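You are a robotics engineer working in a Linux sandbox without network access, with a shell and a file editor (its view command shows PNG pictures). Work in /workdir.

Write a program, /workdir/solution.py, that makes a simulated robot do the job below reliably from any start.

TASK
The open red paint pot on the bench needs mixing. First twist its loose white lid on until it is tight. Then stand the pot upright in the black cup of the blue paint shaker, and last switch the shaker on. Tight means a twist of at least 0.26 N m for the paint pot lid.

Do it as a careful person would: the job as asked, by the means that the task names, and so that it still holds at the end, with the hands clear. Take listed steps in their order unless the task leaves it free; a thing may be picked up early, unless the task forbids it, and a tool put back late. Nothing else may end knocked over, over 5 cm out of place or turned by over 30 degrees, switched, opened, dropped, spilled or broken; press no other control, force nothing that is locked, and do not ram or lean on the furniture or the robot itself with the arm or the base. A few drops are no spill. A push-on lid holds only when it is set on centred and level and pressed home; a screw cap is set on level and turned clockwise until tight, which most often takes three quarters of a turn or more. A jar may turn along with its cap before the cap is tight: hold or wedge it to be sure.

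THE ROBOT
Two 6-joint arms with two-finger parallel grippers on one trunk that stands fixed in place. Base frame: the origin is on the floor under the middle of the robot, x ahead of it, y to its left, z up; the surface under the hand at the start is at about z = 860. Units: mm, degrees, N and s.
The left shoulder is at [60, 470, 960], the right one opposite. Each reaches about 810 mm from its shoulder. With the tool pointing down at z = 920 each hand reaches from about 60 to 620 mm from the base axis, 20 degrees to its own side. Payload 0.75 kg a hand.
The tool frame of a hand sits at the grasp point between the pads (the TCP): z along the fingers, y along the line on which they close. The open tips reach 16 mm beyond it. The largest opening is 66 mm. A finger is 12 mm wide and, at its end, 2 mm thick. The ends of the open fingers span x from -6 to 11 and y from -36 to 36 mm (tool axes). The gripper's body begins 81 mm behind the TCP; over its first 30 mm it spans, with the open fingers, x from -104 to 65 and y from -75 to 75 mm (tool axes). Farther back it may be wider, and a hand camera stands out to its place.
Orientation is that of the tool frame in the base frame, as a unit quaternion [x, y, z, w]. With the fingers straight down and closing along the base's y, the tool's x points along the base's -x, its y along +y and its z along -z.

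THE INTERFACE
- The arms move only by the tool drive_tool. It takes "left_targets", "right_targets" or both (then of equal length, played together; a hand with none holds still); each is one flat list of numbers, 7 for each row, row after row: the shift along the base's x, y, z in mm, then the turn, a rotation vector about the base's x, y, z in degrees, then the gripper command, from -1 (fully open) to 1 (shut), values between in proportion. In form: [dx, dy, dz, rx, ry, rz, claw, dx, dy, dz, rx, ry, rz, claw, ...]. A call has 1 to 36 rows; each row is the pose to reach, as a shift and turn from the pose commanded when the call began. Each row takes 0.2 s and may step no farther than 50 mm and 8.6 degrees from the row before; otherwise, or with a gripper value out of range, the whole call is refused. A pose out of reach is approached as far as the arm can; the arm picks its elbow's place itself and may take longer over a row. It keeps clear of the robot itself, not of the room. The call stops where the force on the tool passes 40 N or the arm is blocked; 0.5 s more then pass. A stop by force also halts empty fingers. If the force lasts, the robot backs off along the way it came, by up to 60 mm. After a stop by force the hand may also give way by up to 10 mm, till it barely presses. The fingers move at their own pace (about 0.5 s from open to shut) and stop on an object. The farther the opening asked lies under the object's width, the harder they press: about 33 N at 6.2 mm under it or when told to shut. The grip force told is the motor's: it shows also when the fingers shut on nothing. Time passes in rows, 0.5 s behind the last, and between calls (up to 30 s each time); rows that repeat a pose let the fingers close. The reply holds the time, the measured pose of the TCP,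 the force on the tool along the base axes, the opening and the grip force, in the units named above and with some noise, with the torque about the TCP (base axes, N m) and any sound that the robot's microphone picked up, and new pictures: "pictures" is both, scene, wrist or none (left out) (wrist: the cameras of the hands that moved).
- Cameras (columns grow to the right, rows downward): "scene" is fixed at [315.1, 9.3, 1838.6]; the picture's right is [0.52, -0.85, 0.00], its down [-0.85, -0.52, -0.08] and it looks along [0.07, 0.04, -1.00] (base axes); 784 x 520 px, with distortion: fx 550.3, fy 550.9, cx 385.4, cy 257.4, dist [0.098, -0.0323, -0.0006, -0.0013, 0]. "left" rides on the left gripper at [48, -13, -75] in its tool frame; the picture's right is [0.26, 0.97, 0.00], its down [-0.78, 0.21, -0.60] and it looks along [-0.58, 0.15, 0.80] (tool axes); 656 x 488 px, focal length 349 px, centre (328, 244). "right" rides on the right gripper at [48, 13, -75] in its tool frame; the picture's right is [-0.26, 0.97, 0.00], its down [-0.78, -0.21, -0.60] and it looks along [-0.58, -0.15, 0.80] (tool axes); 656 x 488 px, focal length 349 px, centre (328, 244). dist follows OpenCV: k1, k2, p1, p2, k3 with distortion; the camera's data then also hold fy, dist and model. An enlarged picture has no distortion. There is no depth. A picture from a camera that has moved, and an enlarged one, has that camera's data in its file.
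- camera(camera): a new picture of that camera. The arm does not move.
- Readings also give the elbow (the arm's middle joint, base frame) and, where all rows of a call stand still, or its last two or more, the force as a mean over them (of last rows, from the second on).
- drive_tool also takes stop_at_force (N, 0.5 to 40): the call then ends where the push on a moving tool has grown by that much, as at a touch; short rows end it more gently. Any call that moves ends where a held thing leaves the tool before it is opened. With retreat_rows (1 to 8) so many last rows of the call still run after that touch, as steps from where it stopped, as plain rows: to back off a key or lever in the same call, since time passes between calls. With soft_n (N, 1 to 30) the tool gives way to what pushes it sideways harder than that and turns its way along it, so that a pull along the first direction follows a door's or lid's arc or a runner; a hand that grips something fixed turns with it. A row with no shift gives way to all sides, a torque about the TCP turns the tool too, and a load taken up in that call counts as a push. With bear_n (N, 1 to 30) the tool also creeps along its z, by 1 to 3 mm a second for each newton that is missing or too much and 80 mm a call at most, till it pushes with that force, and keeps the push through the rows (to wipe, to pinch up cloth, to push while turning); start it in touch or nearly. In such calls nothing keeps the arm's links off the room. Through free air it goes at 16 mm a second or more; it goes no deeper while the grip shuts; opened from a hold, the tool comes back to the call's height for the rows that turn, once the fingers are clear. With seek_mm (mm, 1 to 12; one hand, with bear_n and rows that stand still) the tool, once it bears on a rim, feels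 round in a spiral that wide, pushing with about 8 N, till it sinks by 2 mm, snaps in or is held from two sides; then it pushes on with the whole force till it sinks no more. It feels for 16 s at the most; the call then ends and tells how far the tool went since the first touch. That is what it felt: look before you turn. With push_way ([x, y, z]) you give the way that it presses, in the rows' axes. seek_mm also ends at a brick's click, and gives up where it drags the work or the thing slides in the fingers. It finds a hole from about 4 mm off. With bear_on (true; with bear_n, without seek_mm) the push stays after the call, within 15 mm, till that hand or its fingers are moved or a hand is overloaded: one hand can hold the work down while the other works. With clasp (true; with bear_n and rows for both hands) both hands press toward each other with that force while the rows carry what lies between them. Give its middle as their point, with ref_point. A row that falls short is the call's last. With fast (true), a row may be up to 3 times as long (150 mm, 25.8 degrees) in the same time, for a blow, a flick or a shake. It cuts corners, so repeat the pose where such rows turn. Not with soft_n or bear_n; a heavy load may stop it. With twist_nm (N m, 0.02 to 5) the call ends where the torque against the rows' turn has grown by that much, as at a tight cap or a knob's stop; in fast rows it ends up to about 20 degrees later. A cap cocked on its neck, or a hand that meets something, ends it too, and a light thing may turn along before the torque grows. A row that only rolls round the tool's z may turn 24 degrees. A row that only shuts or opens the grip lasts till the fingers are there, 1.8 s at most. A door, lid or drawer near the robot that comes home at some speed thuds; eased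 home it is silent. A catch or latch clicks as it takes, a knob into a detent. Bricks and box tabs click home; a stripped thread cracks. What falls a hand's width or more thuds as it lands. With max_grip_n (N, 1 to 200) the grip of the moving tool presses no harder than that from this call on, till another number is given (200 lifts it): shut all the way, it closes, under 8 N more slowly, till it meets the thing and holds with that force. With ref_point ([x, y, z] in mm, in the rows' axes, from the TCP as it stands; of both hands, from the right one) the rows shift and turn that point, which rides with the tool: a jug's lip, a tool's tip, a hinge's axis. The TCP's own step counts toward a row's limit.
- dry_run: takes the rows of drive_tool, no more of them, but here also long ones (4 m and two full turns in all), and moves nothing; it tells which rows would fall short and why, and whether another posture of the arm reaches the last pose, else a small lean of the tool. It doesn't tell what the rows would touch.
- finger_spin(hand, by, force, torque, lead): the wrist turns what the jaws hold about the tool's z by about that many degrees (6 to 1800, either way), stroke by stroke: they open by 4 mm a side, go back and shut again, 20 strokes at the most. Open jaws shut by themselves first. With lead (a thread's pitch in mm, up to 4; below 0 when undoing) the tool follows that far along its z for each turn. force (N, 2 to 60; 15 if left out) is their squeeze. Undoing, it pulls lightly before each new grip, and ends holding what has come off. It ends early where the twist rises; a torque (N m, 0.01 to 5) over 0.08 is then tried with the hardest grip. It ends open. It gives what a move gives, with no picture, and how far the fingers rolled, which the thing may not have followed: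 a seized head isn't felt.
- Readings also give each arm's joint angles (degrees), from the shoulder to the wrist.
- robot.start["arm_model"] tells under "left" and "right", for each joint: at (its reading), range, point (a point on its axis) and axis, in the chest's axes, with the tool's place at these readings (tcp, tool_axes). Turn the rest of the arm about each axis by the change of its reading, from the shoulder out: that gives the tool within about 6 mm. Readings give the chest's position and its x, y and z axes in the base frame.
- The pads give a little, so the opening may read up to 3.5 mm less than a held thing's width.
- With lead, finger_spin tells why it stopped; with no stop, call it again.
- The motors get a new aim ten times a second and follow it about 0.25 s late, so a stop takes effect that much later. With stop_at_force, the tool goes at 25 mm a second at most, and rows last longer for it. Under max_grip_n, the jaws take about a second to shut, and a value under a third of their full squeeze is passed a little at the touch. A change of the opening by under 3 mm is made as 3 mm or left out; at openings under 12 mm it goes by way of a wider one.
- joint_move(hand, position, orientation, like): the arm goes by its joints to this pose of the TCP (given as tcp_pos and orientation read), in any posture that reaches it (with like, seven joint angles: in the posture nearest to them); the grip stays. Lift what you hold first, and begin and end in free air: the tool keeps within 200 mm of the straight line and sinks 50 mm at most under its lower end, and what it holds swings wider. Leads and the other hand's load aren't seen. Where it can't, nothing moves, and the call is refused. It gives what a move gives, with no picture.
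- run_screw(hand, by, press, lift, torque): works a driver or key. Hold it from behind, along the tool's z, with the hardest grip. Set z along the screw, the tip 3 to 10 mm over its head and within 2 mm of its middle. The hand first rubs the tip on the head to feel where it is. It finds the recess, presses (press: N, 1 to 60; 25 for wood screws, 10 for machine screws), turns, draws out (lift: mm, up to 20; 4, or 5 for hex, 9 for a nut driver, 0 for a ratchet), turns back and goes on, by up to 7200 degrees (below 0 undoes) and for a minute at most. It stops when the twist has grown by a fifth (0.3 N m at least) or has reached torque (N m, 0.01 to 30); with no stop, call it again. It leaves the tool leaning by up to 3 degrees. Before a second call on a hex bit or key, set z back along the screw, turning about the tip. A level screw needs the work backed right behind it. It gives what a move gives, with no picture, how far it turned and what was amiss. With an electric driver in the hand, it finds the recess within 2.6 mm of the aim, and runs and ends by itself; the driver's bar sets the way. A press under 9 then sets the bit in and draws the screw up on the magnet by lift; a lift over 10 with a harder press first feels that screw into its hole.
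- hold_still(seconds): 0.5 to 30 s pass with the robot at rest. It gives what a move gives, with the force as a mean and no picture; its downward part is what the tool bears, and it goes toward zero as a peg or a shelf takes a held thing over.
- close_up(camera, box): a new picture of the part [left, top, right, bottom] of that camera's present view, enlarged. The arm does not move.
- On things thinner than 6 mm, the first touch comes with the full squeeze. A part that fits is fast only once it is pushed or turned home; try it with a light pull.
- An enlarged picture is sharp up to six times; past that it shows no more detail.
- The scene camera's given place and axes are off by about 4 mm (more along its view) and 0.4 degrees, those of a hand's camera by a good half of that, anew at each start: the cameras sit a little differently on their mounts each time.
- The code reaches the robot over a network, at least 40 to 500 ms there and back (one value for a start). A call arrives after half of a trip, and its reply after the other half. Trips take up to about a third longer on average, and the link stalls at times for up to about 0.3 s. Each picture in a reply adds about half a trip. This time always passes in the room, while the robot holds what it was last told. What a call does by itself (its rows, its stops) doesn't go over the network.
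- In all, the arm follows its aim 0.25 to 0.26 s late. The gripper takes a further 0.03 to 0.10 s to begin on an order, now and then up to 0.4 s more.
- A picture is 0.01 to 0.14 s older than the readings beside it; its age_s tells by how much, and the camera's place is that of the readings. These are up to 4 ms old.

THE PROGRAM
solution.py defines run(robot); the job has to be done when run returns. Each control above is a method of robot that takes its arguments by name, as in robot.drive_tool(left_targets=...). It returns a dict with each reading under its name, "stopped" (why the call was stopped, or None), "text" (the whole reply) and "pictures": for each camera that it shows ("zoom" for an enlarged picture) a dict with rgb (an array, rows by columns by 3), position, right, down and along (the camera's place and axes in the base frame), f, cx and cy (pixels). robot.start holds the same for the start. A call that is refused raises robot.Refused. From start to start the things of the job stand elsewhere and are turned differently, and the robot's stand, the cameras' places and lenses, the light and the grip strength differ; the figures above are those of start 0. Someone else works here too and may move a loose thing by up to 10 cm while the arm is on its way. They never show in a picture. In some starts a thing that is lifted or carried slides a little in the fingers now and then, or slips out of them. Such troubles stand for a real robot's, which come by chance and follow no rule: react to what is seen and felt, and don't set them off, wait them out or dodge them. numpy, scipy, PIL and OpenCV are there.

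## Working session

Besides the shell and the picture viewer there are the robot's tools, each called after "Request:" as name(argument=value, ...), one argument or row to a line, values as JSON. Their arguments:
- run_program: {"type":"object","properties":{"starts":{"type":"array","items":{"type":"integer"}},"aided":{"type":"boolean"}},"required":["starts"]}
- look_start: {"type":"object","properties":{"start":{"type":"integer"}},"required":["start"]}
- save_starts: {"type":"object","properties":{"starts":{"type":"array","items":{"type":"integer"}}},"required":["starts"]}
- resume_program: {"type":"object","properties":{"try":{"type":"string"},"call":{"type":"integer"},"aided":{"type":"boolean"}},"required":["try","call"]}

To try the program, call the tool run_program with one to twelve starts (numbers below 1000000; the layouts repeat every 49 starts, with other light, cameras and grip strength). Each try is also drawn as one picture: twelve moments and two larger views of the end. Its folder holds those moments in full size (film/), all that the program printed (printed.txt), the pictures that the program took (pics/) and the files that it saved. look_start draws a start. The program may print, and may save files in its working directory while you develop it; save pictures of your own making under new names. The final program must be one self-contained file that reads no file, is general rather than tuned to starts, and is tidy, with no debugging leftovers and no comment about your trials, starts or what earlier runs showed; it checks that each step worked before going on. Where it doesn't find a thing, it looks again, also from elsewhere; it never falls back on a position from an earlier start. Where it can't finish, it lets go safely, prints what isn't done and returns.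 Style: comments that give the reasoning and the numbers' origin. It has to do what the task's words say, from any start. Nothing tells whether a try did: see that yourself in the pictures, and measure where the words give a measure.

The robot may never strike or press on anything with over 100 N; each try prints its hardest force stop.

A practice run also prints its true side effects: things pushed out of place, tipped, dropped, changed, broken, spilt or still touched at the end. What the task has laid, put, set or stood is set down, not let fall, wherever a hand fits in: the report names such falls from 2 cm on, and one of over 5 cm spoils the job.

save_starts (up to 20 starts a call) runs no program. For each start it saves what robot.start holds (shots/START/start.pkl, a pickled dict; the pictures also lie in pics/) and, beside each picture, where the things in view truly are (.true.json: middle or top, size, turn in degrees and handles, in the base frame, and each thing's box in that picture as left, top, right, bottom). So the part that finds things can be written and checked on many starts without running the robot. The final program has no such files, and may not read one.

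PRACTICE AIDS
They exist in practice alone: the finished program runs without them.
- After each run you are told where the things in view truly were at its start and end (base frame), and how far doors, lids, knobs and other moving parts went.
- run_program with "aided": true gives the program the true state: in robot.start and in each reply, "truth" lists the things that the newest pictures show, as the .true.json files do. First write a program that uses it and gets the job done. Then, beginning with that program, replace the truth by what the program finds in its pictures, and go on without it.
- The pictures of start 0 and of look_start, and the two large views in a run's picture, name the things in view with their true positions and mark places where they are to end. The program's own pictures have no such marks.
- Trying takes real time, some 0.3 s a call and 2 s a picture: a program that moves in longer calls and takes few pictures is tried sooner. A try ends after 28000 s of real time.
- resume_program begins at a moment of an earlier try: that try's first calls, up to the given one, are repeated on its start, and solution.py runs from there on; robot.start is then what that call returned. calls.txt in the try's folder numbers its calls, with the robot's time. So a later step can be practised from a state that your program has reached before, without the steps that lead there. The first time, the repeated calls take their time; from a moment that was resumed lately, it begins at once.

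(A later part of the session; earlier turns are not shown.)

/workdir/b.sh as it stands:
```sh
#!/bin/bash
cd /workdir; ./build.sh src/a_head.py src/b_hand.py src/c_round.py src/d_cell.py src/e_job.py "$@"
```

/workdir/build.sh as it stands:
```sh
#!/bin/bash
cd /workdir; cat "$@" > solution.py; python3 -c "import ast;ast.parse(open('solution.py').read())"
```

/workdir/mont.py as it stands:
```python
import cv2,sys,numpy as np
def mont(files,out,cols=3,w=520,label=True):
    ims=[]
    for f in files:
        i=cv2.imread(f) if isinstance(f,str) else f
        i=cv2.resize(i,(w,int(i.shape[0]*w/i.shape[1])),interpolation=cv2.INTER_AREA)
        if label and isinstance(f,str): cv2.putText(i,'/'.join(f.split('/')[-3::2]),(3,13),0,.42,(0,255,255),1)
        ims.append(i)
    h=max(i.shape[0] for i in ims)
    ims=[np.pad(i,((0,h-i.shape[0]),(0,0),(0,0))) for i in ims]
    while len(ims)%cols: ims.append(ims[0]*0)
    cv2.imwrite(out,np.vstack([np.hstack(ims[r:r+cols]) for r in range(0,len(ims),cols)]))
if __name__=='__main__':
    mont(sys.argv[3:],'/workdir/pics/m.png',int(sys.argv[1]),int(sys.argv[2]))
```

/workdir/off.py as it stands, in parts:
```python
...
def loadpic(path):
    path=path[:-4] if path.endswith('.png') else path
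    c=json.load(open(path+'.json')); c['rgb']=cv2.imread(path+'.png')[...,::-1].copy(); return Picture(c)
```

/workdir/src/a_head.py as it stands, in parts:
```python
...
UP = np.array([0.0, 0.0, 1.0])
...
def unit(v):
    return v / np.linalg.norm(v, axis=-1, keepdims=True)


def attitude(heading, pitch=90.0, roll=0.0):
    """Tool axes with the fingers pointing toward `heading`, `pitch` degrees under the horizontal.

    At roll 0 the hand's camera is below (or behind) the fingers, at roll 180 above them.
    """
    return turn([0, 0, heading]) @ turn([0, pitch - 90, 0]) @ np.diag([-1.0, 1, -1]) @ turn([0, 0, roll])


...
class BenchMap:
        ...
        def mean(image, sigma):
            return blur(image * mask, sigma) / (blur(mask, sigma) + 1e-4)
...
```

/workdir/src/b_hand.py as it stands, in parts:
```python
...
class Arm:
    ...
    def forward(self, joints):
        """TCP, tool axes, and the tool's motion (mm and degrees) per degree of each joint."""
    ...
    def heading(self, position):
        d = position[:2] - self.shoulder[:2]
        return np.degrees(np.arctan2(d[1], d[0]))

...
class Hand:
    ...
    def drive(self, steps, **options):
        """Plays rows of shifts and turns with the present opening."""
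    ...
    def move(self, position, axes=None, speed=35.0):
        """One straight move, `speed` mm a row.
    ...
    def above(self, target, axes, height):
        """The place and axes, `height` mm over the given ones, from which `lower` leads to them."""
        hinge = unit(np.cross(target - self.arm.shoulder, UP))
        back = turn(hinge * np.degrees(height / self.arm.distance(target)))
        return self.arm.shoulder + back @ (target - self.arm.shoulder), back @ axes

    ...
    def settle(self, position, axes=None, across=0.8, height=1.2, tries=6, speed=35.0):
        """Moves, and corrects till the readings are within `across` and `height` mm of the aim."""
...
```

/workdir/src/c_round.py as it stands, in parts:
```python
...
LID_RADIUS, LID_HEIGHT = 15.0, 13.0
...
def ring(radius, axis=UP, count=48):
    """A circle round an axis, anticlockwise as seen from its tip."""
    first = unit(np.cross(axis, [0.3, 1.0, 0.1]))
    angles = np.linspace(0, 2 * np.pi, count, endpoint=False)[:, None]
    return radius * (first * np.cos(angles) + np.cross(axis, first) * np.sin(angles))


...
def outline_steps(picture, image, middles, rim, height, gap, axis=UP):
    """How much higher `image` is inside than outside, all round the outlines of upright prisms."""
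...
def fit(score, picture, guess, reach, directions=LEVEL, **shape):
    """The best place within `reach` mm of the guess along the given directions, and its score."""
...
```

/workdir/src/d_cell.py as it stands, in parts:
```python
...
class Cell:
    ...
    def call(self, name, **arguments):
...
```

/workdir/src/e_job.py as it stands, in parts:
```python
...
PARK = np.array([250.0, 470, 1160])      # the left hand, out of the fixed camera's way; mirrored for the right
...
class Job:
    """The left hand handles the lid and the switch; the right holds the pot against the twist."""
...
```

Request:
run_program(
  starts=[3,1,9,27,31,44],
)

```text
start 3: the program ran to its end; ended at 45 s after 36 calls; force stops 0; side effects: paint/cap is still touched; picture: runs/028_start3/film.png
truly, at the start (base frame, mm): paint pot middle [412.0, 218.0, 882.0], turned -71.0 degrees; paint shaker cup seat top [658.0, 80.0, 930.0], turned -90.0 degrees; paint shaker mode switch middle [580.0, 52.0, 887.0], turned to -0.0 degrees (shut 0.0, open 40.0); unpainted cat figure middle [400.0, -70.0, 892.0], turned -80.0 degrees; paint pot lid middle [415.0, 107.0, 903.0], turned -60.0 degrees; unpainted owl figure middle [430.0, 350.0, 894.0], turned -90.0 degrees; paint pot middle [415.0, 107.0, 882.0], turned -60.0 degrees; paint pot lid middle [480.0, 197.0, 903.0], turned -85.0 degrees; paint pot middle [480.0, 197.0, 882.0], turned -85.0 degrees; paint pot lid middle [500.0, 250.0, 866.0], turned 180.0 degrees; plinth middle [420.0, 500.0, 871.0], turned -90.0 degrees; ultrasonic cleaner start key middle [596.0, 245.0, 902.0], slid to -0.0 (shut 0.0, open 3.0); plinth middle [420.0, 580.0, 871.0], turned -90.0 degrees; paint shaker cup middle [658.0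, 80.0, 933.0], slid to -0.0 (shut 0.0, open 4.0); paint shaker middle [650.0, 80.0, 890.0], turned -90.0 degrees
truly, at the end (base frame, mm): paint pot middle [420.0, 207.0, 930.0], turned -72.0 degrees; paint shaker cup seat top [658.0, 80.0, 930.0], turned -90.0 degrees; paint shaker mode switch middle [580.0, 52.0, 887.0], turned to -0.0 degrees (shut 0.0, open 40.0); paint pot lid middle [421.0, 208.0, 954.0], turned -165.0 degrees; paint pot lid middle [480.0, 197.0, 903.0], turned -85.0 degrees; paint pot middle [480.0, 197.0, 882.0], turned -85.0 degrees; paint pot lid middle [415.0, 107.0, 903.0], turned -60.0 degrees; paint pot middle [415.0, 107.0, 882.0], turned -60.0 degrees; unpainted owl figure middle [430.0, 350.0, 894.0], turned -90.0 degrees; ultrasonic cleaner start key middle [596.0, 245.0, 902.0], slid to -0.0 (shut 0.0, open 3.0); paint shaker cup middle [658.0, 80.0, 933.0], slid to -0.0 (shut 0.0, open 4.0); paint shaker middle [650.0, 80.0, 890.0], turned -90.0 degrees; unpainted cat figure middle [400.0, -70.0, 892.0], turned -80.0 degrees; ultrasonic cleaner middle [700.0, 300.0, 895.0], turned -90.0 degrees; plinth middle [420.0, 500.0, 871.0], turned -90.0 degrees; cleaner tank middle [715.0, 300.0, 955.0], turned -180.0 degrees
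truly, parts that move: paint shaker mode switch turns from 0 (shut) to 40 (open) degrees: -0 at the start, -0 to -0 on the way, -0 at the end; ultrasonic cleaner start key slides from 0 (shut) to 3 (open) mm: -0 at the start, -0 to -0 on the way, -0 at the end; paint shaker cup slides from 0 (shut) to 4 (open) mm: -0 at the start, -0 to -0 on the way, -0 at the end
seat0 [-0.5  0.1 10.7] lean 0.0
seat1 [-0.3 -0.1 10.6] mouth [0.1 0.1 0. ] 0.96
seat2 [-0.4  0.2 10.5] at [ 0.   0.4 -0.5]
centred [-0.2  0.3 -0.6] [0. 0. 0. 0. 0. 0. 0.] seen [-0.1  0.3 -0.7] True
low [-0.8 -1.1  2.9] [ 0.2  0.7  0.   0.1  0.  -0.1  0.2] seen [-0.7 -0.7  2.8] True
low [-0.6 -0.4 -0.1] [ 0.2  1.1  0.   0.2  0.  -0.2  0.2] seen [-0.7 -0.8 -0.1] True
after [-0.4  0.2 10.6] [8.3 8.3 0. ] 0.2

start 1: the program ran to its end; ended at 56 s after 44 calls; force stops 0; side effects: paint/cap is still touched; picture: runs/028_start1/film.png
truly, at the start (base frame, mm): paint pot middle [453.0, 355.0, 882.0], turned 159.0 degrees; paint shaker cup seat top [608.0, 30.0, 930.0], turned -90.0 degrees; paint shaker mode switch middle [530.0, 2.0, 887.0], turned to -0.0 degrees (shut 0.0, open 40.0); unpainted owl figure middle [380.0, 300.0, 894.0], turned -90.0 degrees; paint pot lid middle [365.0, 186.0, 903.0], turned -60.0 degrees; paint pot lid middle [430.0, 276.0, 903.0], turned -85.0 degrees; paint pot middle [365.0, 186.0, 882.0], turned -60.0 degrees; paint pot middle [430.0, 276.0, 882.0], turned -85.0 degrees; paint pot lid middle [450.0, 200.0, 866.0], turned 180.0 degrees; spray booth fan switch middle [435.0, -495.0, 896.0], turned to -0.0 degrees (shut 0.0, open 40.0); plinth middle [370.0, 450.0, 871.0], turned -90.0 degrees; sponge middle [350.0, -580.0, 876.0]; bench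 drill feed lever middle [551.0, 464.0, 1182.0], turned to -0.0 degrees (shut 0.0, open 60.0); ultrasonic cleaner start key middle [546.0, 195.0, 902.0], slid to -0.0 (shut 0.0, open 3.0); bench drill power switch middle [535.0, 520.0, 1094.0], turned to -0.0 degrees (shut 0.0, open 40.0); plinth middle [370.0, 530.0, 871.0], turned -90.0 degrees
truly, at the end (base frame, mm): paint pot middle [452.0, 354.0, 882.0], turned 159.0 degrees; paint shaker cup seat top [608.0, 30.0, 930.0], turned -90.0 degrees; paint shaker mode switch middle [530.0, 2.0, 887.0], turned to -0.0 degrees (shut 0.0, open 40.0); paint pot lid middle [465.0, 348.0, 954.0], turned -176.0 degrees; paint pot lid middle [430.0, 276.0, 903.0], turned -85.0 degrees; paint pot middle [430.0, 276.0, 882.0], turned -85.0 degrees; unpainted owl figure middle [380.0, 300.0, 894.0], turned -90.0 degrees; plinth middle [370.0, 450.0, 871.0], turned -90.0 degrees; ultrasonic cleaner start key middle [546.0, 195.0, 902.0], slid to -0.0 (shut 0.0, open 3.0); paint pot lid middle [365.0, 186.0, 903.0], turned -60.0 degrees; bench drill bit middle [580.0, 520.0, 962.0], slid to -0.0 (shut 0.0, open 14.0); paint pot middle [365.0, 186.0, 882.0], turned -60.0 degrees; bench drill chuck middle [580.0, 520.0, 992.0], turned to -0.0 degrees (shut 0.0, open 360.0); bench drill quill middle [580.0, 520.0, 1027.0], slid to 0.0 (shut 0.0, open 56.0); ultrasonic cleaner middle [650.0, 250.0, 895.0], turned -90.0 degrees; cleaner tank middle [665.0, 250.0, 955.0], turned -180.0 degrees
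truly, parts that move: paint shaker mode switch turns from 0 (shut) to 40 (open) degrees: -0 at the start, -0 to -0 on the way, -0 at the end; spray booth fan switch turns from 0 (shut) to 40 (open) degrees: -0 at the start, -0 to -0 on the way, -0 at the end; bench drill feed lever turns from 0 (shut) to 60 (open) degrees: -0 at the start, -0 to -0 on the way, -0 at the end; ultrasonic cleaner start key slides from 0 (shut) to 3 (open) mm: -0 at the start, -0 to -0 on the way, -0 at the end; bench drill power switch turns from 0 (shut) to 40 (open) degrees: -0 at the start, -0 to -0 on the way, -0 at the end; bench drill quill slides from 0 (shut) to 56 (open) mm: 0 at the start, 0 to 0 on the way, 0 at the end; bench drill chuck turns from 0 (shut) to 360 (open) degrees: -0 at the start, -0 to -0 on the way, -0 at the end; bench drill bit slides from 0 (shut) to 14 (open) mm: -0 at the start, -0 to -0 on the way, -0 at the end
seat0 [ 2.  -0.  10.4] lean 0.0
seat1 [ 2.   0.  10.5] mouth [0.3 0.6 0. ] 0.96
seat2 [ 1.6  0.  10.8] at [ 0.6 -0.6  1.5]
centred [-0.4  0.1  2.6] [-0.2  0.   0.  -0.1  0.3  0.4  0. ] seen [-0.5 -0.   2.4] True
low [-0.3 -0.5  1. ] [ 0.1  1.7  0.  -0.1 -0.1 -0.1  0. ] seen [ 0.  -0.9  0.7] True
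after [ 2.   0.  10.3] [-0.7 -0.2  0. ] 0.96

start 9: the program ran to its end; ended at 59 s after 42 calls; force stops 0; side effects: paint/cap is still touched; picture: runs/028_start9/film.png
truly, at the start (base frame, mm): paint pot middle [300.0, 243.0, 882.0], turned -34.0 degrees; paint shaker cup seat top [608.0, -20.0, 930.0], turned -90.0 degrees; paint shaker mode switch middle [530.0, -48.0, 887.0], turned to -0.0 degrees (shut 0.0, open 40.0); bench drill feed lever middle [551.0, 414.0, 1182.0], turned to -0.0 degrees (shut 0.0, open 60.0); unpainted owl figure middle [380.0, 250.0, 894.0], turned -90.0 degrees; spray booth fan switch middle [435.0, -545.0, 896.0], turned to -0.0 degrees (shut 0.0, open 40.0); sponge middle [350.0, -630.0, 876.0]; plinth middle [370.0, 400.0, 871.0], turned -90.0 degrees; paint pot lid middle [450.0, 150.0, 866.0], turned 180.0 degrees; bench drill quill middle [580.0, 470.0, 1027.0], slid to 0.0 (shut 0.0, open 56.0); plinth middle [370.0, 480.0, 871.0], turned -90.0 degrees; paint pot lid middle [397.0, 30.0, 903.0], turned -85.0 degrees; bench drill chuck middle [580.0, 470.0, 992.0], turned to -0.0 degrees (shut 0.0, open 360.0); ultrasonic cleaner start key middle [546.0, 145.0, 902.0], slid to -0.0 (shut 0.0, open 3.0); bench drill bit middle [580.0, 470.0, 962.0], slid to -0.0 (shut 0.0, open 14.0); spray booth turntable middle [560.0, -361.0, 880.0], turned to 0.0 degrees (shut 0.0, open 360.0)
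truly, at the end (base frame, mm): paint pot middle [306.0, 232.0, 933.0], turned -35.0 degrees; paint shaker cup seat top [608.0, -20.0, 930.0], turned -90.0 degrees; paint shaker mode switch middle [530.0, -48.0, 887.0], turned to -0.0 degrees (shut 0.0, open 40.0); paint pot lid middle [306.0, 232.0, 957.0], turned 160.0 degrees; unpainted owl figure middle [380.0, 250.0, 894.0], turned -90.0 degrees; plinth middle [370.0, 400.0, 871.0], turned -90.0 degrees; paint pot lid middle [397.0, 30.0, 903.0], turned -85.0 degrees; paint pot middle [397.0, 30.0, 882.0], turned -85.0 degrees; ultrasonic cleaner start key middle [546.0, 145.0, 902.0], slid to -0.0 (shut 0.0, open 3.0); plinth middle [370.0, 480.0, 871.0], turned -90.0 degrees; paint pot lid middle [332.0, -60.0, 903.0], turned -60.0 degrees; paint pot middle [332.0, -60.0, 882.0], turned -60.0 degrees; spray booth fan switch middle [435.0, -545.0, 896.0], turned to -0.0 degrees (shut 0.0, open 40.0); sponge middle [350.0, -630.0, 876.0]; ultrasonic cleaner middle [650.0, 200.0, 895.0], turned -90.0 degrees; cleaner tank middle [665.0, 200.0, 955.0], turned -180.0 degrees
truly, parts that move: paint shaker mode switch turns from 0 (shut) to 40 (open) degrees: -0 at the start, -0 to -0 on the way, -0 at the end; bench drill feed lever turns from 0 (shut) to 60 (open) degrees: -0 at the start, -0 to -0 on the way, -0 at the end; spray booth fan switch turns from 0 (shut) to 40 (open) degrees: -0 at the start, -0 to -0 on the way, -0 at the end; bench drill quill slides from 0 (shut) to 56 (open) mm: 0 at the start, 0 to 0 on the way, 0 at the end; bench drill chuck turns from 0 (shut) to 360 (open) degrees: -0 at the start, -0 to -0 on the way, -0 at the end; ultrasonic cleaner start key slides from 0 (shut) to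 3 (open) mm: -0 at the start, -0 to -0 on the way, -0 at the end; bench drill bit slides from 0 (shut) to 14 (open) mm: -0 at the start, -0 to -0 on the way, -0 at the end; spray booth turntable turns from 0 (shut) to 360 (open) degrees: 0 at the start, 0 to 0 on the way, 0 at the end
seat0 [ 0.1  0.3 10.3] lean 0.0
seat1 [ 0.   0.3 10.6] mouth [-0.1 -0.1  0. ] 0.97
seat2 [ 0.2  0.3 10.3] at [0.8 0.5 0.6]
centred [ 0.2  0.1 -0.2] [ 0.3  0.   0.   0.2 -0.2 -0.1  0.1] seen [ 0.1  0.2 -0.5] True
low [-0.9 -0.6 -1.2] [0.  1.8 0.  0.  0.2 0.  0.2] seen [-0.5 -0.5 -1. ] True
after [-0.1  0.3 10.6] [ 3.1 -8.7  0. ] 0.34

start 27: the program ran to its end; ended at 56 s after 34 calls; force stops 0; side effects: paint/cap is still touched; picture: runs/028_start27/film.png
truly, at the start (base frame, mm): paint pot middle [377.0, 245.0, 882.0], turned -16.0 degrees; paint shaker cup seat top [658.0, 30.0, 930.0], turned -90.0 degrees; paint shaker mode switch middle [580.0, 2.0, 887.0], turned to -0.0 degrees (shut 0.0, open 40.0); unpainted owl figure middle [430.0, 300.0, 894.0], turned -90.0 degrees; unpainted cat figure middle [400.0, -120.0, 892.0], turned -80.0 degrees; paint pot lid middle [415.0, 33.0, 903.0], turned -60.0 degrees; paint pot middle [415.0, 33.0, 882.0], turned -60.0 degrees; paint pot lid middle [480.0, 123.0, 903.0], turned -85.0 degrees; paint pot lid middle [500.0, 200.0, 866.0], turned 180.0 degrees; paint pot middle [480.0, 123.0, 882.0], turned -85.0 degrees; plinth middle [420.0, 450.0, 871.0], turned -90.0 degrees; ultrasonic cleaner start key middle [596.0, 195.0, 902.0], slid to -0.0 (shut 0.0, open 3.0); plinth middle [420.0, 530.0, 871.0], turned -90.0 degrees; cleaner tank middle [715.0, 250.0, 955.0], turned 180.0 degrees; paint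 shaker cup middle [658.0, 30.0, 933.0], slid to -0.0 (shut 0.0, open 4.0); ultrasonic cleaner middle [700.0, 250.0, 895.0], turned -90.0 degrees
truly, at the end (base frame, mm): paint pot middle [385.0, 238.0, 928.0], turned -16.0 degrees; paint shaker cup seat top [658.0, 30.0, 930.0], turned -90.0 degrees; paint shaker mode switch middle [580.0, 2.0, 887.0], turned to -0.0 degrees (shut 0.0, open 40.0); paint pot lid middle [386.0, 236.0, 952.0], turned 160.0 degrees; unpainted owl figure middle [430.0, 300.0, 894.0], turned -90.0 degrees; paint pot lid middle [480.0, 123.0, 903.0], turned -85.0 degrees; paint pot middle [480.0, 123.0, 882.0], turned -85.0 degrees; paint pot lid middle [415.0, 33.0, 903.0], turned -60.0 degrees; paint pot middle [415.0, 33.0, 882.0], turned -60.0 degrees; ultrasonic cleaner start key middle [596.0, 195.0, 902.0], slid to -0.0 (shut 0.0, open 3.0); plinth middle [420.0, 450.0, 871.0], turned -90.0 degrees; plinth middle [420.0, 530.0, 871.0], turned -90.0 degrees; ultrasonic cleaner middle [700.0, 250.0, 895.0], turned -90.0 degrees; cleaner tank middle [715.0, 250.0, 955.0], turned 180.0 degrees; paint shaker middle [650.0, 30.0, 890.0], turned -90.0 degrees; paint shaker cup middle [658.0, 30.0, 933.0], slid to -0.0 (shut 0.0, open 4.0)
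truly, parts that move: paint shaker mode switch turns from 0 (shut) to 40 (open) degrees: -0 at the start, -0 to -0 on the way, -0 at the end; ultrasonic cleaner start key slides from 0 (shut) to 3 (open) mm: -0 at the start, -0 to -0 on the way, -0 at the end; paint shaker cup slides from 0 (shut) to 4 (open) mm: -0 at the start, -0 to -0 on the way, -0 at the end; spray booth fan switch turns from 0 (shut) to 40 (open) degrees: -0 at the start, -0 to -0 on the way, -0 at the end; paint shaker shaft slides from -3 (shut) to 3 (open) mm: 0 at the start, 0 to 0 on the way, 0 at the end
seat0 [ 0.1  0.1 10.8] lean 0.0
seat1 [ 0.4 -0.2 10.7] mouth [0.2 0.2 0. ] 0.97
seat2 [ 0.  -0.1 10.8] at [ 0.4 -0.6  0.6]
centred [ 0.1 -0.3  0.7] [0. 0. 0. 0. 0. 0. 0.] seen [ 0.1 -0.2  0.5] True
low [ 1.2 -0.5  3. ] [-0.1  1.1  0.   0.  -0.1 -0.2  0. ] seen [ 1.  -0.7  3.2] True
low [ 1.2 -0.9  2.9] [ 0.   1.2  0.  -0.1 -0.1 -0.2  0. ] seen [ 1.2 -0.9  3.1] True
low [ 1.  -0.8  0.1] [-0.1  1.7  0.  -0.1  0.1 -0.2 -0.2] seen [ 1.  -1.1 -0.2] True
after [-0.2 -0.  10.7] [ 1.2 -3.6  0. ] 0.31

start 31: the program crashed; ended at 39 s after 27 calls; force stops 0; side effects: paint/cap is still touched; picture: runs/028_start31/film.png
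truly, at the start (base frame, mm): paint pot middle [549.0, 180.0, 882.0], turned 70.0 degrees; paint shaker cup seat top [658.0, 30.0, 930.0], turned -90.0 degrees; paint shaker mode switch middle [580.0, 2.0, 887.0], turned to -0.0 degrees (shut 0.0, open 40.0); unpainted cat figure middle [400.0, -120.0, 892.0], turned -80.0 degrees; unpainted owl figure middle [430.0, 300.0, 894.0], turned -90.0 degrees; paint pot lid middle [464.0, -10.0, 903.0], turned -60.0 degrees; paint pot middle [464.0, -10.0, 882.0], turned -60.0 degrees; paint pot lid middle [500.0, 200.0, 866.0], turned 180.0 degrees; paint pot lid middle [529.0, 80.0, 903.0], turned -85.0 degrees; paint pot middle [529.0, 80.0, 882.0], turned -85.0 degrees; ultrasonic cleaner start key middle [596.0, 195.0, 902.0], slid to -0.0 (shut 0.0, open 3.0); plinth middle [420.0, 450.0, 871.0], turned -90.0 degrees; paint shaker cup middle [658.0, 30.0, 933.0], slid to -0.0 (shut 0.0, open 4.0); paint shaker middle [650.0, 30.0, 890.0], turned -90.0 degrees; cleaner tank middle [715.0, 250.0, 955.0], turned -180.0 degrees; plinth middle [420.0, 530.0, 871.0], turned -90.0 degrees
truly, at the end (base frame, mm): paint pot middle [466.0, 138.0, 882.0], turned 65.0 degrees; paint shaker cup seat top [658.0, 30.0, 930.0], turned -90.0 degrees; paint shaker mode switch middle [580.0, 2.0, 887.0], turned to -0.0 degrees (shut 0.0, open 40.0); paint pot lid middle [561.0, 181.0, 969.0], turned -145.0 degrees; ultrasonic cleaner start key middle [596.0, 195.0, 902.0], slid to -0.0 (shut 0.0, open 3.0); paint pot lid middle [529.0, 80.0, 903.0], turned -85.0 degrees; paint pot middle [529.0, 80.0, 882.0], turned -85.0 degrees; cleaner tank middle [715.0, 250.0, 955.0], turned -180.0 degrees; ultrasonic cleaner middle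 [700.0, 250.0, 895.0], turned -90.0 degrees; paint shaker cup middle [658.0, 30.0, 933.0], slid to -0.0 (shut 0.0, open 4.0); unpainted owl figure middle [430.0, 300.0, 894.0], turned -90.0 degrees; paint shaker middle [650.0, 30.0, 890.0], turned -90.0 degrees; paint pot lid middle [464.0, -10.0, 903.0], turned -60.0 degrees; paint pot middle [464.0, -10.0, 882.0], turned -60.0 degrees; ultrasonic cleaner cord middle [861.0, 200.0, 877.0]; plinth middle [420.0, 450.0, 871.0], turned -90.0 degrees
truly, parts that move: paint shaker mode switch turns from 0 (shut) to 40 (open) degrees: -0 at the start, -0 to -0 on the way, -0 at the end; ultrasonic cleaner start key slides from 0 (shut) to 3 (open) mm: -0 at the start, -0 to -0 on the way, -0 at the end; paint shaker cup slides from 0 (shut) to 4 (open) mm: -0 at the start, -0 to -0 on the way, -0 at the end; paint shaker shaft slides from -3 (shut) to 3 (open) mm: 0 at the start, 0 to 0 on the way, 0 at the end
seat0 [ 3.9  0.4 12.7] lean 18.974433120113908
Traceback (most recent call last):
  File "solution.py", line 1101, in run
    mouth, score = fit(mouth_score, job.see_lid(), mouth, 12)
                                    ~~~~~~~~~~~^^
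  File "solution.py", line 742, in see_lid
    raise Trouble("the lid isn't between the fingers")
<run_path>.Trouble: the lid isn't between the fingers

start 44: the program ran to its end; ended at 44 s after 33 calls; force stops 0; side effects: paint/cap is still touched; picture: runs/028_start44/film.png
truly, at the start (base frame, mm): paint pot middle [323.0, 206.0, 882.0], turned -126.0 degrees; paint shaker cup seat top [608.0, 30.0, 930.0], turned -90.0 degrees; paint shaker mode switch middle [530.0, 2.0, 887.0], turned to -0.0 degrees (shut 0.0, open 40.0); paint pot lid middle [335.0, -10.0, 903.0], turned -60.0 degrees; unpainted owl figure middle [380.0, 300.0, 894.0], turned -90.0 degrees; unpainted cat figure middle [350.0, -120.0, 892.0], turned -80.0 degrees; paint pot middle [335.0, -10.0, 882.0], turned -60.0 degrees; paint pot lid middle [400.0, 80.0, 903.0], turned -85.0 degrees; paint pot lid middle [450.0, 200.0, 866.0], turned 180.0 degrees; paint pot middle [400.0, 80.0, 882.0], turned -85.0 degrees; ultrasonic cleaner start key middle [546.0, 195.0, 902.0], slid to -0.0 (shut 0.0, open 3.0); bench drill feed lever middle [551.0, 464.0, 1182.0], turned to -0.0 degrees (shut 0.0, open 60.0); plinth middle [370.0, 450.0, 871.0], turned -90.0 degrees; bench drill power switch middle [535.0, 520.0, 1094.0], turned to -0.0 degrees (shut 0.0, open 40.0); plinth middle [370.0, 530.0, 871.0], turned -90.0 degrees; bench drill quill middle [580.0, 520.0, 1027.0], slid to 0.0 (shut 0.0, open 56.0)
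truly, at the end (base frame, mm): paint pot middle [329.0, 195.0, 930.0], turned -126.0 degrees; paint shaker cup seat top [608.0, 30.0, 930.0], turned -90.0 degrees; paint shaker mode switch middle [530.0, 2.0, 887.0], turned to -0.0 degrees (shut 0.0, open 40.0); paint pot lid middle [329.0, 195.0, 954.0], turned 155.0 degrees; unpainted owl figure middle [380.0, 300.0, 894.0], turned -90.0 degrees; paint pot lid middle [400.0, 80.0, 903.0], turned -85.0 degrees; paint pot middle [400.0, 80.0, 882.0], turned -85.0 degrees; paint pot lid middle [335.0, -10.0, 903.0], turned -60.0 degrees; paint pot middle [335.0, -10.0, 882.0], turned -60.0 degrees; ultrasonic cleaner start key middle [546.0, 195.0, 902.0], slid to -0.0 (shut 0.0, open 3.0); plinth middle [370.0, 450.0, 871.0], turned -90.0 degrees; unpainted cat figure middle [350.0, -120.0, 892.0], turned -80.0 degrees; paint shaker middle [600.0, 30.0, 890.0], turned -90.0 degrees; paint shaker cup middle [608.0, 30.0, 933.0], slid to -0.0 (shut 0.0, open 4.0); ultrasonic cleaner middle [650.0, 250.0, 895.0], turned -90.0 degrees; sponge middle [350.0, -580.0, 876.0]
truly, parts that move: paint shaker mode switch turns from 0 (shut) to 40 (open) degrees: -0 at the start, -0 to -0 on the way, -0 at the end; ultrasonic cleaner start key slides from 0 (shut) to 3 (open) mm: -0 at the start, -0 to -0 on the way, -0 at the end; bench drill feed lever turns from 0 (shut) to 60 (open) degrees: -0 at the start, -0 to -0 on the way, -0 at the end; bench drill power switch turns from 0 (shut) to 40 (open) degrees: -0 at the start, -0 to -0 on the way, -0 at the end; bench drill quill slides from 0 (shut) to 56 (open) mm: 0 at the start, 0 to 0 on the way, 0 at the end; bench drill chuck turns from 0 (shut) to 360 (open) degrees: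 -0 at the start, -0 to -0 on the way, -0 at the end; spray booth fan switch turns from 0 (shut) to 40 (open) degrees: -0 at the start, -0 to -0 on the way, -0 at the end; bench drill bit slides from 0 (shut) to 14 (open) mm: -0 at the start, -0 to -0 on the way, -0 at the end
seat0 [ 0.6  0.1 10. ] lean 0.0
seat1 [0.7 0.1 9.9] mouth [-0.1  0.1  0. ] 0.97
seat2 [0.8 0.2 9.9] at [-0.4  0.  -0.6]
centred [-0.4 -0.1 -0.6] [0. 0. 0. 0. 0. 0. 0.] seen [-0.4 -0.2 -0.5] True
low [ 0.1 -1.3  5.1] [ 0.2  0.6  0.   0.2 -0.3 -0.4  0.2] seen [ 0.  -1.3  4.7] True
low [-0.6 -0.8  0.3] [ 0.2  1.4  0.   0.  -0.2 -0.1  0.2] seen [-0.5 -0.8  0.2] True
after [ 0.6 -0.  10. ] [ 2.2 -7.3  0. ] 0.13
```

```bash
cd /workdir && cat > src/z_seton.py <<'EOF'


# ---- experiment: how true is the descent?
np.set_printoptions(precision=1,suppress=True,linewidth=170)
def run(robot):
    job=Job(robot); left=job.left
    job.right.move(PARK * [1, -1, 1], attitude(0))
    for target in ([400,220,975.],[330,250,975.],[460,150,975.]):
      target=np.array(target)
      axes = attitude(left.arm.heading(target) -15)
      for rep in range(2):
        left.move(target+np.array([40,-60 if rep else 60,70]),axes)
        left.move(target+60*UP-12*axes[:,0],axes)
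        start, tipped = left.above(target, axes, 30)
        left.settle(start, tipped, across=1.2, height=2, speed=15)
        out=[]
        def off():
            p=left.position; s,_=left.above(target,axes,p[2]-target[2]); d=(p-s)[:2]
            r=unit((target-left.arm.shoulder)[:2]); return '(%.1f %.1f|%.1f)'%(d@r,d@[-r[1],r[0]],p[2]-target[2])
        out.append(off()); job.cell.call('hold_still',seconds=2); out.append(off())
        swing = left.arm.forward(left.joints)[2][:, 1]
        for k in range(5):
            angle=-6/swing[2]+(0.7 if k==0 else 0)
            left.drive([swing * angle * share for share in np.append(np.arange(1, 5) / 4, 1)]); out.append(off())
        print(' '.join(out))
EOF
./b.sh src/z_seton.py
```

```text
(no output)
```

Request:
run_program(
  starts=[3,44],
)

```text
start 3: the program ran to its end; ended at 111 s after 64 calls; force stops 0; side effects: none; picture: runs/029_start3/film.png
truly, at the start (base frame, mm): paint pot middle [412.0, 218.0, 882.0], turned -71.0 degrees; paint shaker cup seat top [658.0, 80.0, 930.0], turned -90.0 degrees; paint shaker mode switch middle [580.0, 52.0, 887.0], turned to -0.0 degrees (shut 0.0, open 40.0); unpainted cat figure middle [400.0, -70.0, 892.0], turned -80.0 degrees; paint pot lid middle [415.0, 107.0, 903.0], turned -60.0 degrees; unpainted owl figure middle [430.0, 350.0, 894.0], turned -90.0 degrees; paint pot middle [415.0, 107.0, 882.0], turned -60.0 degrees; paint pot lid middle [480.0, 197.0, 903.0], turned -85.0 degrees; paint pot middle [480.0, 197.0, 882.0], turned -85.0 degrees; paint pot lid middle [500.0, 250.0, 866.0], turned 180.0 degrees; plinth middle [420.0, 500.0, 871.0], turned -90.0 degrees; ultrasonic cleaner start key middle [596.0, 245.0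, 902.0], slid to -0.0 (shut 0.0, open 3.0); plinth middle [420.0, 580.0, 871.0], turned -90.0 degrees; paint shaker cup middle [658.0, 80.0, 933.0], slid to -0.0 (shut 0.0, open 4.0); paint shaker middle [650.0, 80.0, 890.0], turned -90.0 degrees
truly, at the end (base frame, mm): paint pot middle [412.0, 218.0, 882.0], turned -71.0 degrees; paint shaker cup seat top [658.0, 80.0, 930.0], turned -90.0 degrees; paint shaker mode switch middle [580.0, 52.0, 887.0], turned to -0.0 degrees (shut 0.0, open 40.0); paint pot lid middle [480.0, 197.0, 903.0], turned -85.0 degrees; paint pot lid middle [415.0, 107.0, 903.0], turned -60.0 degrees; paint pot middle [480.0, 197.0, 882.0], turned -85.0 degrees; paint pot middle [415.0, 107.0, 882.0], turned -60.0 degrees; paint pot lid middle [500.0, 250.0, 866.0], turned 180.0 degrees; ultrasonic cleaner start key middle [596.0, 245.0, 902.0], slid to -0.0 (shut 0.0, open 3.0); paint shaker cup middle [658.0, 80.0, 933.0], slid to -0.0 (shut 0.0, open 4.0); unpainted owl figure middle [430.0, 350.0, 894.0], turned -90.0 degrees; paint shaker middle [650.0, 80.0, 890.0], turned -90.0 degrees; unpainted cat figure middle [400.0, -70.0, 892.0], turned -80.0 degrees; ultrasonic cleaner middle [700.0, 300.0, 895.0], turned -90.0 degrees; cleaner tank middle [715.0, 300.0, 955.0], turned -180.0 degrees; sponge middle [400.0, -530.0, 876.0]
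truly, parts that move: paint shaker mode switch turns from 0 (shut) to 40 (open) degrees: -0 at the start, -0 to -0 on the way, -0 at the end; ultrasonic cleaner start key slides from 0 (shut) to 3 (open) mm: -0 at the start, -0 to -0 on the way, -0 at the end; paint shaker cup slides from 0 (shut) to 4 (open) mm: -0 at the start, -0 to -0 on the way, -0 at the end
(-0.4 -0.5|29.3) (-0.3 -0.6|29.7) (-0.5 -0.8|25.8) (-1.1 -0.8|22.6) (-0.5 -1.0|16.4) (-1.0 -0.9|8.4) (-0.8 -0.6|3.2)
(-0.3 0.9|31.4) (-0.4 0.8|31.6) (-0.6 1.2|28.8) (-1.3 0.8|22.0) (-1.3 0.3|15.5) (-2.1 0.1|7.2) (-0.7 0.1|3.6)
(0.4 -0.5|29.8) (0.7 -0.6|30.2) (1.1 -0.2|26.9) (0.3 -0.4|20.6) (0.2 -0.6|14.8) (-0.0 -0.5|8.2) (-0.2 -0.6|1.6)
(0.2 0.5|29.9) (0.3 0.4|30.2) (-0.2 -0.8|26.7) (-0.1 -0.8|19.6) (-0.1 -0.8|14.0) (0.6 -0.8|9.0) (-0.1 -1.0|0.9)
(-0.5 1.0|29.8) (-0.4 0.9|30.3) (0.3 1.4|29.9) (-1.1 1.1|24.6) (-0.7 1.0|19.4) (-0.1 1.4|15.1) (-0.5 1.7|7.5)
(0.7 -0.8|29.4) (0.5 -0.9|29.2) (0.9 -0.8|24.3) (-0.3 -0.7|17.2) (0.9 -1.3|10.9) (0.1 -1.4|4.1) (0.4 -1.0|-1.0)

start 44: the program ran to its end; ended at 115 s after 63 calls; force stops 0; side effects: none; picture: runs/029_start44/film.png
truly, at the start (base frame, mm): paint pot middle [323.0, 206.0, 882.0], turned -126.0 degrees; paint shaker cup seat top [608.0, 30.0, 930.0], turned -90.0 degrees; paint shaker mode switch middle [530.0, 2.0, 887.0], turned to -0.0 degrees (shut 0.0, open 40.0); paint pot lid middle [335.0, -10.0, 903.0], turned -60.0 degrees; unpainted owl figure middle [380.0, 300.0, 894.0], turned -90.0 degrees; unpainted cat figure middle [350.0, -120.0, 892.0], turned -80.0 degrees; paint pot middle [335.0, -10.0, 882.0], turned -60.0 degrees; paint pot lid middle [400.0, 80.0, 903.0], turned -85.0 degrees; paint pot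 lid middle [450.0, 200.0, 866.0], turned 180.0 degrees; paint pot middle [400.0, 80.0, 882.0], turned -85.0 degrees; ultrasonic cleaner start key middle [546.0, 195.0, 902.0], slid to -0.0 (shut 0.0, open 3.0); bench drill feed lever middle [551.0, 464.0, 1182.0], turned to -0.0 degrees (shut 0.0, open 60.0); plinth middle [370.0, 450.0, 871.0], turned -90.0 degrees; bench drill power switch middle [535.0, 520.0, 1094.0], turned to -0.0 degrees (shut 0.0, open 40.0); plinth middle [370.0, 530.0, 871.0], turned -90.0 degrees; bench drill quill middle [580.0, 520.0, 1027.0], slid to 0.0 (shut 0.0, open 56.0)
truly, at the end (base frame, mm): paint pot middle [323.0, 206.0, 882.0], turned -126.0 degrees; paint shaker cup seat top [608.0, 30.0, 930.0], turned -90.0 degrees; paint shaker mode switch middle [530.0, 2.0, 887.0], turned to -0.0 degrees (shut 0.0, open 40.0); paint pot lid middle [400.0, 80.0, 903.0], turned -85.0 degrees; paint pot lid middle [450.0, 200.0, 866.0], turned 180.0 degrees; ultrasonic cleaner start key middle [546.0, 195.0, 902.0], slid to -0.0 (shut 0.0, open 3.0); paint pot middle [400.0, 80.0, 882.0], turned -85.0 degrees; unpainted owl figure middle [380.0, 300.0, 894.0], turned -90.0 degrees; paint shaker cup middle [608.0, 30.0, 933.0], slid to -0.0 (shut 0.0, open 4.0); paint shaker middle [600.0, 30.0, 890.0], turned -90.0 degrees; paint pot lid middle [335.0, -10.0, 903.0], turned -60.0 degrees; paint pot middle [335.0, -10.0, 882.0], turned -60.0 degrees; ultrasonic cleaner middle [650.0, 250.0, 895.0], turned -90.0 degrees; cleaner tank middle [665.0, 250.0, 955.0], turned -180.0 degrees; unpainted cat figure middle [350.0, -120.0, 892.0], turned -80.0 degrees; sponge middle [350.0, -580.0, 876.0]
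truly, parts that move: paint shaker mode switch turns from 0 (shut) to 40 (open) degrees: -0 at the start, -0 to -0 on the way, -0 at the end; ultrasonic cleaner start key slides from 0 (shut) to 3 (open) mm: -0 at the start, -0 to -0 on the way, -0 at the end; bench drill feed lever turns from 0 (shut) to 60 (open) degrees: -0 at the start, -0 to -0 on the way, -0 at the end; bench drill power switch turns from 0 (shut) to 40 (open) degrees: -0 at the start, -0 to -0 on the way, -0 at the end; bench drill quill slides from 0 (shut) to 56 (open) mm: 0 at the start, 0 to 0 on the way, 0 at the end; spray booth fan switch turns from 0 (shut) to 40 (open) degrees: -0 at the start, -0 to -0 on the way, -0 at the end; bench drill chuck turns from 0 (shut) to 360 (open) degrees: -0 at the start, -0 to -0 on the way, -0 at the end; paint shaker cup slides from 0 (shut) to 4 (open) mm: -0 at the start, -0 to -0 on the way, -0 at the end
(-0.3 -0.6|29.6) (-0.5 -0.7|29.6) (-0.7 -0.5|27.1) (-0.9 -0.0|21.3) (-1.6 -0.1|15.6) (-1.7 0.5|9.3) (-2.2 0.3|1.3)
(0.9 -0.0|28.7) (1.3 0.0|29.2) (1.7 0.5|25.4) (1.7 0.4|19.1) (1.4 0.5|12.1) (0.7 0.1|5.8) (1.1 0.1|-1.6)
(-0.7 0.6|30.7) (-0.4 0.7|31.1) (0.0 0.7|24.1) (0.1 1.1|18.2) (0.1 1.2|11.7) (0.4 1.3|6.9) (0.0 1.2|-0.5)
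(-0.7 -0.5|30.1) (-0.4 -0.5|30.5) (-0.2 -0.3|26.1) (-0.0 0.3|18.7) (-0.2 0.3|13.1) (-0.2 0.3|6.1) (0.3 0.3|1.5)
(-0.4 0.1|30.9) (-0.5 0.2|31.2) (-1.0 -0.0|30.5) (-0.7 -0.5|28.2) (-0.6 -0.6|22.3) (-0.5 -0.2|14.3) (-0.1 -0.7|7.8)
(0.8 -0.3|28.8) (0.5 -0.2|28.5) (0.4 -0.4|28.3) (-1.0 -0.3|17.4) (-0.2 0.2|15.2) (-1.1 0.1|7.4) (-0.7 -0.1|1.1)
```

```bash
cd /workdir && ls runs/028_start31/pics | grep png | tail -5; ls runs/028_start1/pics | grep png | tail -8; python3 mont.py 2 560 $(ls runs/028_start31/pics/*left.png | tail -2) $(ls runs/028_start1/pics/*left.png | tail -5 | head -2)
```

```text
012_left.png
015_left.png
019_left.png
029_left.png
033_left.png
018_left.png
020_left.png
030_left.png
034_left.png
039_left.png
047_left.png
050_left.png
053_left.png
```

View /workdir/pics/m.png

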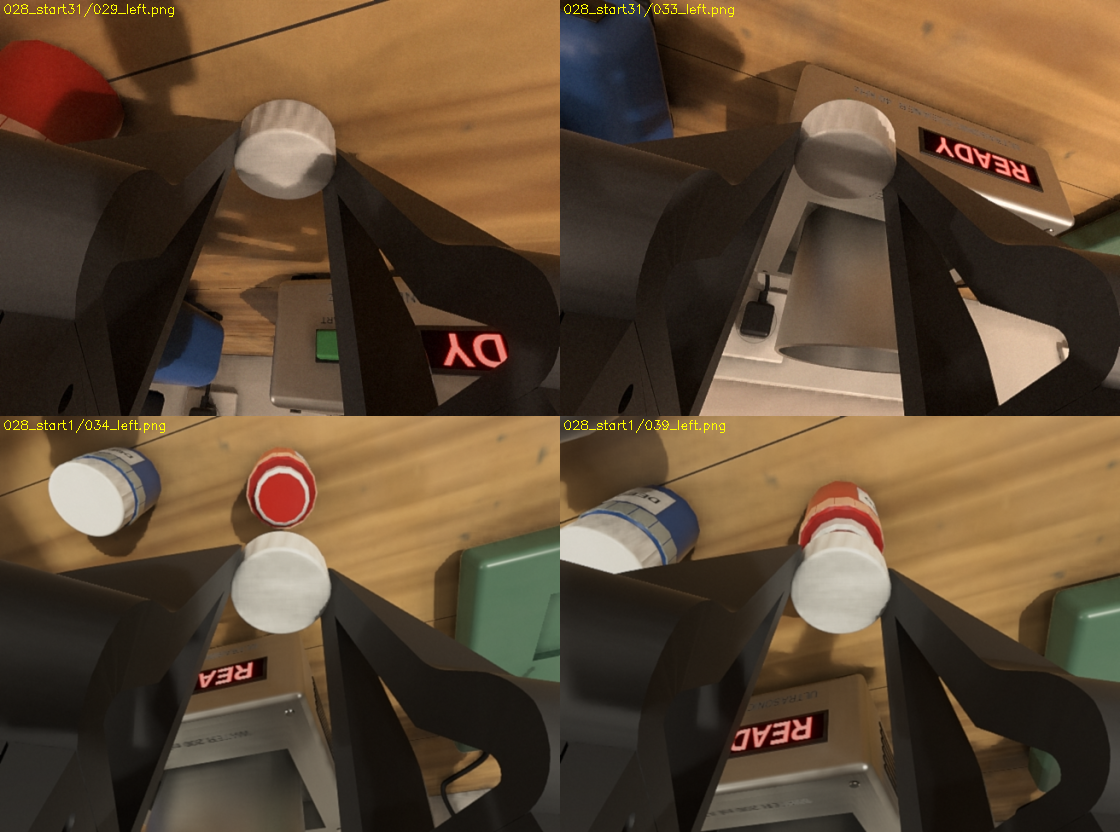

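```bash
cd /workdir && cat off.py && cat runs/028_start31/pics/029_left.json && sed -n 20,28p runs/028_start31/calls.txt | cut -c1-200
```

```text
import pickle,glob,json,os
for f in ('a_head','b_hand','c_round','d_find'):
    if os.path.exists(f'/workdir/src/{f}.py'): exec(open(f'/workdir/src/{f}.py').read())
np.set_printoptions(precision=2,suppress=True,linewidth=170)
def arms():
    d=pickle.load(open('/workdir/shots/0/start.pkl','rb'))
    return [Arm(d['arm_model'][h],np.array(d['chest position']),d['chest axes']) for h in ('left','right')]
def loadpic(path):
    path=path[:-4] if path.endswith('.png') else path
    c=json.load(open(path+'.json')); c['rgb']=cv2.imread(path+'.png')[...,::-1].copy(); return Picture(c)
{"position": [433.6, 220.7, 932.2], "right": [0.3094, 0.9478, -0.0781], "down": [0.5599, -0.1152, 0.8205], "along": [0.7687, -0.2975, -0.5661], "f": 349.4, "cx": 328.0, "cy": 244.0, "age_s": 0.04}20 28.6 s drive_tool
21 30.1 s drive_tool
22 31.5 s drive_tool
23 32.8 s drive_tool
24 32.9 s camera
25 36.0 s drive_tool
26 38.6 s drive_tool
27 38.8 s camera
```

```bash
cd /workdir && cat > t_held.py <<'EOF'
exec(open('off.py').read())
def intool(p):
    p.position=np.array([48.,-13,-75]); u,_,vt=np.linalg.svd(np.array([[0.26,0.97,0],[-0.78,0.21,-0.60],[-0.58,0.15,0.80]])); p.axes=u@vt; return p
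def mk(k,mode):
    def sc(picture, middles, gap=2.0, axis=UP, radius=LID_RADIUS):
        g=outline_steps(picture, picture.grey, middles, ring(radius, axis), LID_HEIGHT, gap, axis)
        l=outline_steps(picture, picture.light, middles, ring(radius, axis), LID_HEIGHT, gap, axis)
        if mode==0: s=1.5*g
        if mode==1: s=1.5*g+k*np.abs(l)
        if mode==2: s=1.5*g+k*np.maximum(l,-0.5*l)
        if mode==3: s=1.5*np.maximum(g,0)+k*np.abs(l)
        return np.tanh(gap*s).mean(-1)
    return sc
for run,first,lean in (('028_start31',-2,19),('028_start1',-6,0),('028_start3',-7,0),('028_start9',-6,0),('028_start27',-8,0),('028_start44',-7,0)):
    fs=sorted(glob.glob(f'runs/{run}/pics/*left.png'))[first:]
    print(run)
    for f in fs:
        p=intool(loadpic(f)); s=np.sin(np.radians(lean)); axis=np.array([-s,0,-np.cos(np.radians(lean))])
        out=[]
        for k,mode in ((0,0),(1,1),(2,3)):
            m,v=fit(mk(k,mode),p,np.array([10*s,0,10.]),6,np.eye(3),axis=axis,radius=14.8); out.append('%5.1f %5.1f %5.1f (%.2f)'%(*m,v))
        print(f[-12:-9],' | '.join(out))
EOF
python3 t_held.py
```

```text
028_start31
029   8.4  -1.0   8.4 (0.81) |   8.3  -1.0   8.8 (0.96) |   8.3  -1.0   8.8 (0.99)
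033   8.1  -0.6  10.5 (0.39) |   8.3  -0.9   9.0 (0.68) |   8.3  -0.9   9.0 (0.87)
028_start1
030   3.7  -1.3   7.4 (0.75) |   3.4  -1.2   8.1 (0.92) |   3.3  -1.2   8.5 (0.96)
034   3.8  -1.3   7.4 (0.77) |   3.5  -1.2   8.0 (0.94) |   3.4  -1.1   8.3 (0.96)
039   3.5  -1.3   7.6 (0.57) |   3.3  -1.2   8.2 (0.76) |   3.2  -1.1   8.4 (0.83)
047   3.8  -1.3   7.4 (0.59) |   3.6  -1.2   7.8 (0.76) |   4.7  -1.8   6.5 (0.81)
050   3.6  -1.2   7.5 (0.79) |   3.5  -1.2   7.9 (0.95) |   3.4  -1.1   8.2 (0.97)
053   3.7  -1.3   7.3 (0.78) |   3.4  -1.2   8.0 (0.94) |   3.3  -1.1   8.2 (0.96)
028_start3
022  -1.8  -1.5   6.2 (0.81) |  -2.0  -1.4   6.7 (0.95) |  -2.1  -1.4   6.8 (0.97)
025  -1.6  -1.5   6.0 (0.70) |  -1.9  -1.4   6.5 (0.89) |  -2.1  -1.4   6.8 (0.94)
034  -1.5  -1.5   5.9 (0.59) |  -1.5  -1.5   6.2 (0.80) |  -1.4  -1.5   6.3 (0.86)
035  -1.5  -1.5   5.9 (0.58) |  -1.5  -1.5   6.2 (0.80) |  -1.5  -1.5   6.3 (0.86)
037  -1.6  -1.4   5.8 (0.77) |  -1.8  -1.4   6.4 (0.96) |  -1.9  -1.3   6.6 (0.97)
040  -1.7  -1.5   6.0 (0.78) |  -1.9  -1.4   6.5 (0.96) |  -2.0  -1.3   6.7 (0.97)
043  -1.8  -1.4   6.2 (0.74) |  -1.9  -1.4   6.6 (0.89) |  -1.9  -1.4   6.7 (0.93)
028_start9
025   0.8  -1.2  10.0 (0.81) |   0.5  -1.2  10.7 (0.95) |   0.5  -1.2  10.8 (0.96)
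029   0.7  -1.2  10.4 (0.82) |   0.6  -1.1  10.7 (0.94) |   0.7  -1.3  10.4 (0.96)
031   0.8  -1.3  10.2 (0.58) |   0.9  -1.3  10.3 (0.78) |   0.9  -1.2  10.4 (0.83)
046   0.7  -1.2  10.4 (0.63) |   0.9  -1.3  10.3 (0.83) |   0.9  -1.2  10.3 (0.88)
048   0.6  -1.1  10.5 (0.81) |   0.6  -1.3  10.5 (0.96) |   0.6  -1.2  10.7 (0.97)
052   0.6  -1.2  10.5 (0.84) |   0.5  -1.2  10.8 (0.96) |   0.5  -1.1  10.9 (0.98)
028_start27
022  -2.0  -0.8  11.6 (0.76) |  -2.4  -0.7  12.3 (0.91) |  -2.5  -0.6  12.6 (0.95)
026  -1.9  -0.8  11.4 (0.81) |  -2.2  -0.7  12.0 (0.95) |  -2.3  -0.6  12.3 (0.97)
029  -2.0  -0.7  11.5 (0.59) |  -2.5  -0.6  12.3 (0.74) |  -1.8  -0.7  11.8 (0.83)
031  -1.9  -0.7  11.4 (0.60) |  -1.9  -0.7  11.7 (0.75) |  -1.8  -0.7  11.7 (0.82)
033  -1.7  -0.8  11.3 (0.79) |  -1.7  -0.8  11.6 (0.95) |  -1.7  -0.7  11.7 (0.98)
036  -1.6  -0.8  11.2 (0.78) |  -1.7  -0.8  11.6 (0.94) |  -1.7  -0.7  11.7 (0.97)
038  -2.2  -0.7  11.6 (0.82) |  -2.3  -0.7  12.0 (0.96) |  -2.2  -0.6  12.0 (0.98)
042  -2.2  -0.7  11.6 (0.81) |  -2.3  -0.7  12.0 (0.96) |  -2.2  -0.7  12.1 (0.98)
028_start44
023   0.1   2.0  12.8 (0.78) |  -0.1   2.1  13.5 (0.94) |  -0.2   2.1  13.8 (0.97)
026   0.2   1.9  12.7 (0.81) |  -0.1   2.0  13.3 (0.96) |  -0.1   2.1  13.5 (0.97)
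030   0.2   2.0  12.7 (0.67) |   0.3   1.9  12.9 (0.85) |   0.4   1.9  12.9 (0.89)
031   0.2   2.0  12.7 (0.67) |   0.3   1.9  12.9 (0.85) |   0.4   1.9  12.9 (0.89)
033   0.4   1.9  12.5 (0.81) |   0.3   2.0  13.1 (0.95) |   0.4   2.0  13.1 (0.96)
036   0.1   2.0  12.9 (0.83) |  -0.1   2.0  13.3 (0.96) |  -0.0   2.0  13.3 (0.97)
039   0.1   1.9  12.8 (0.82) |  -0.1   2.0  13.3 (0.96) |  -0.0   2.0  13.4 (0.97)
```

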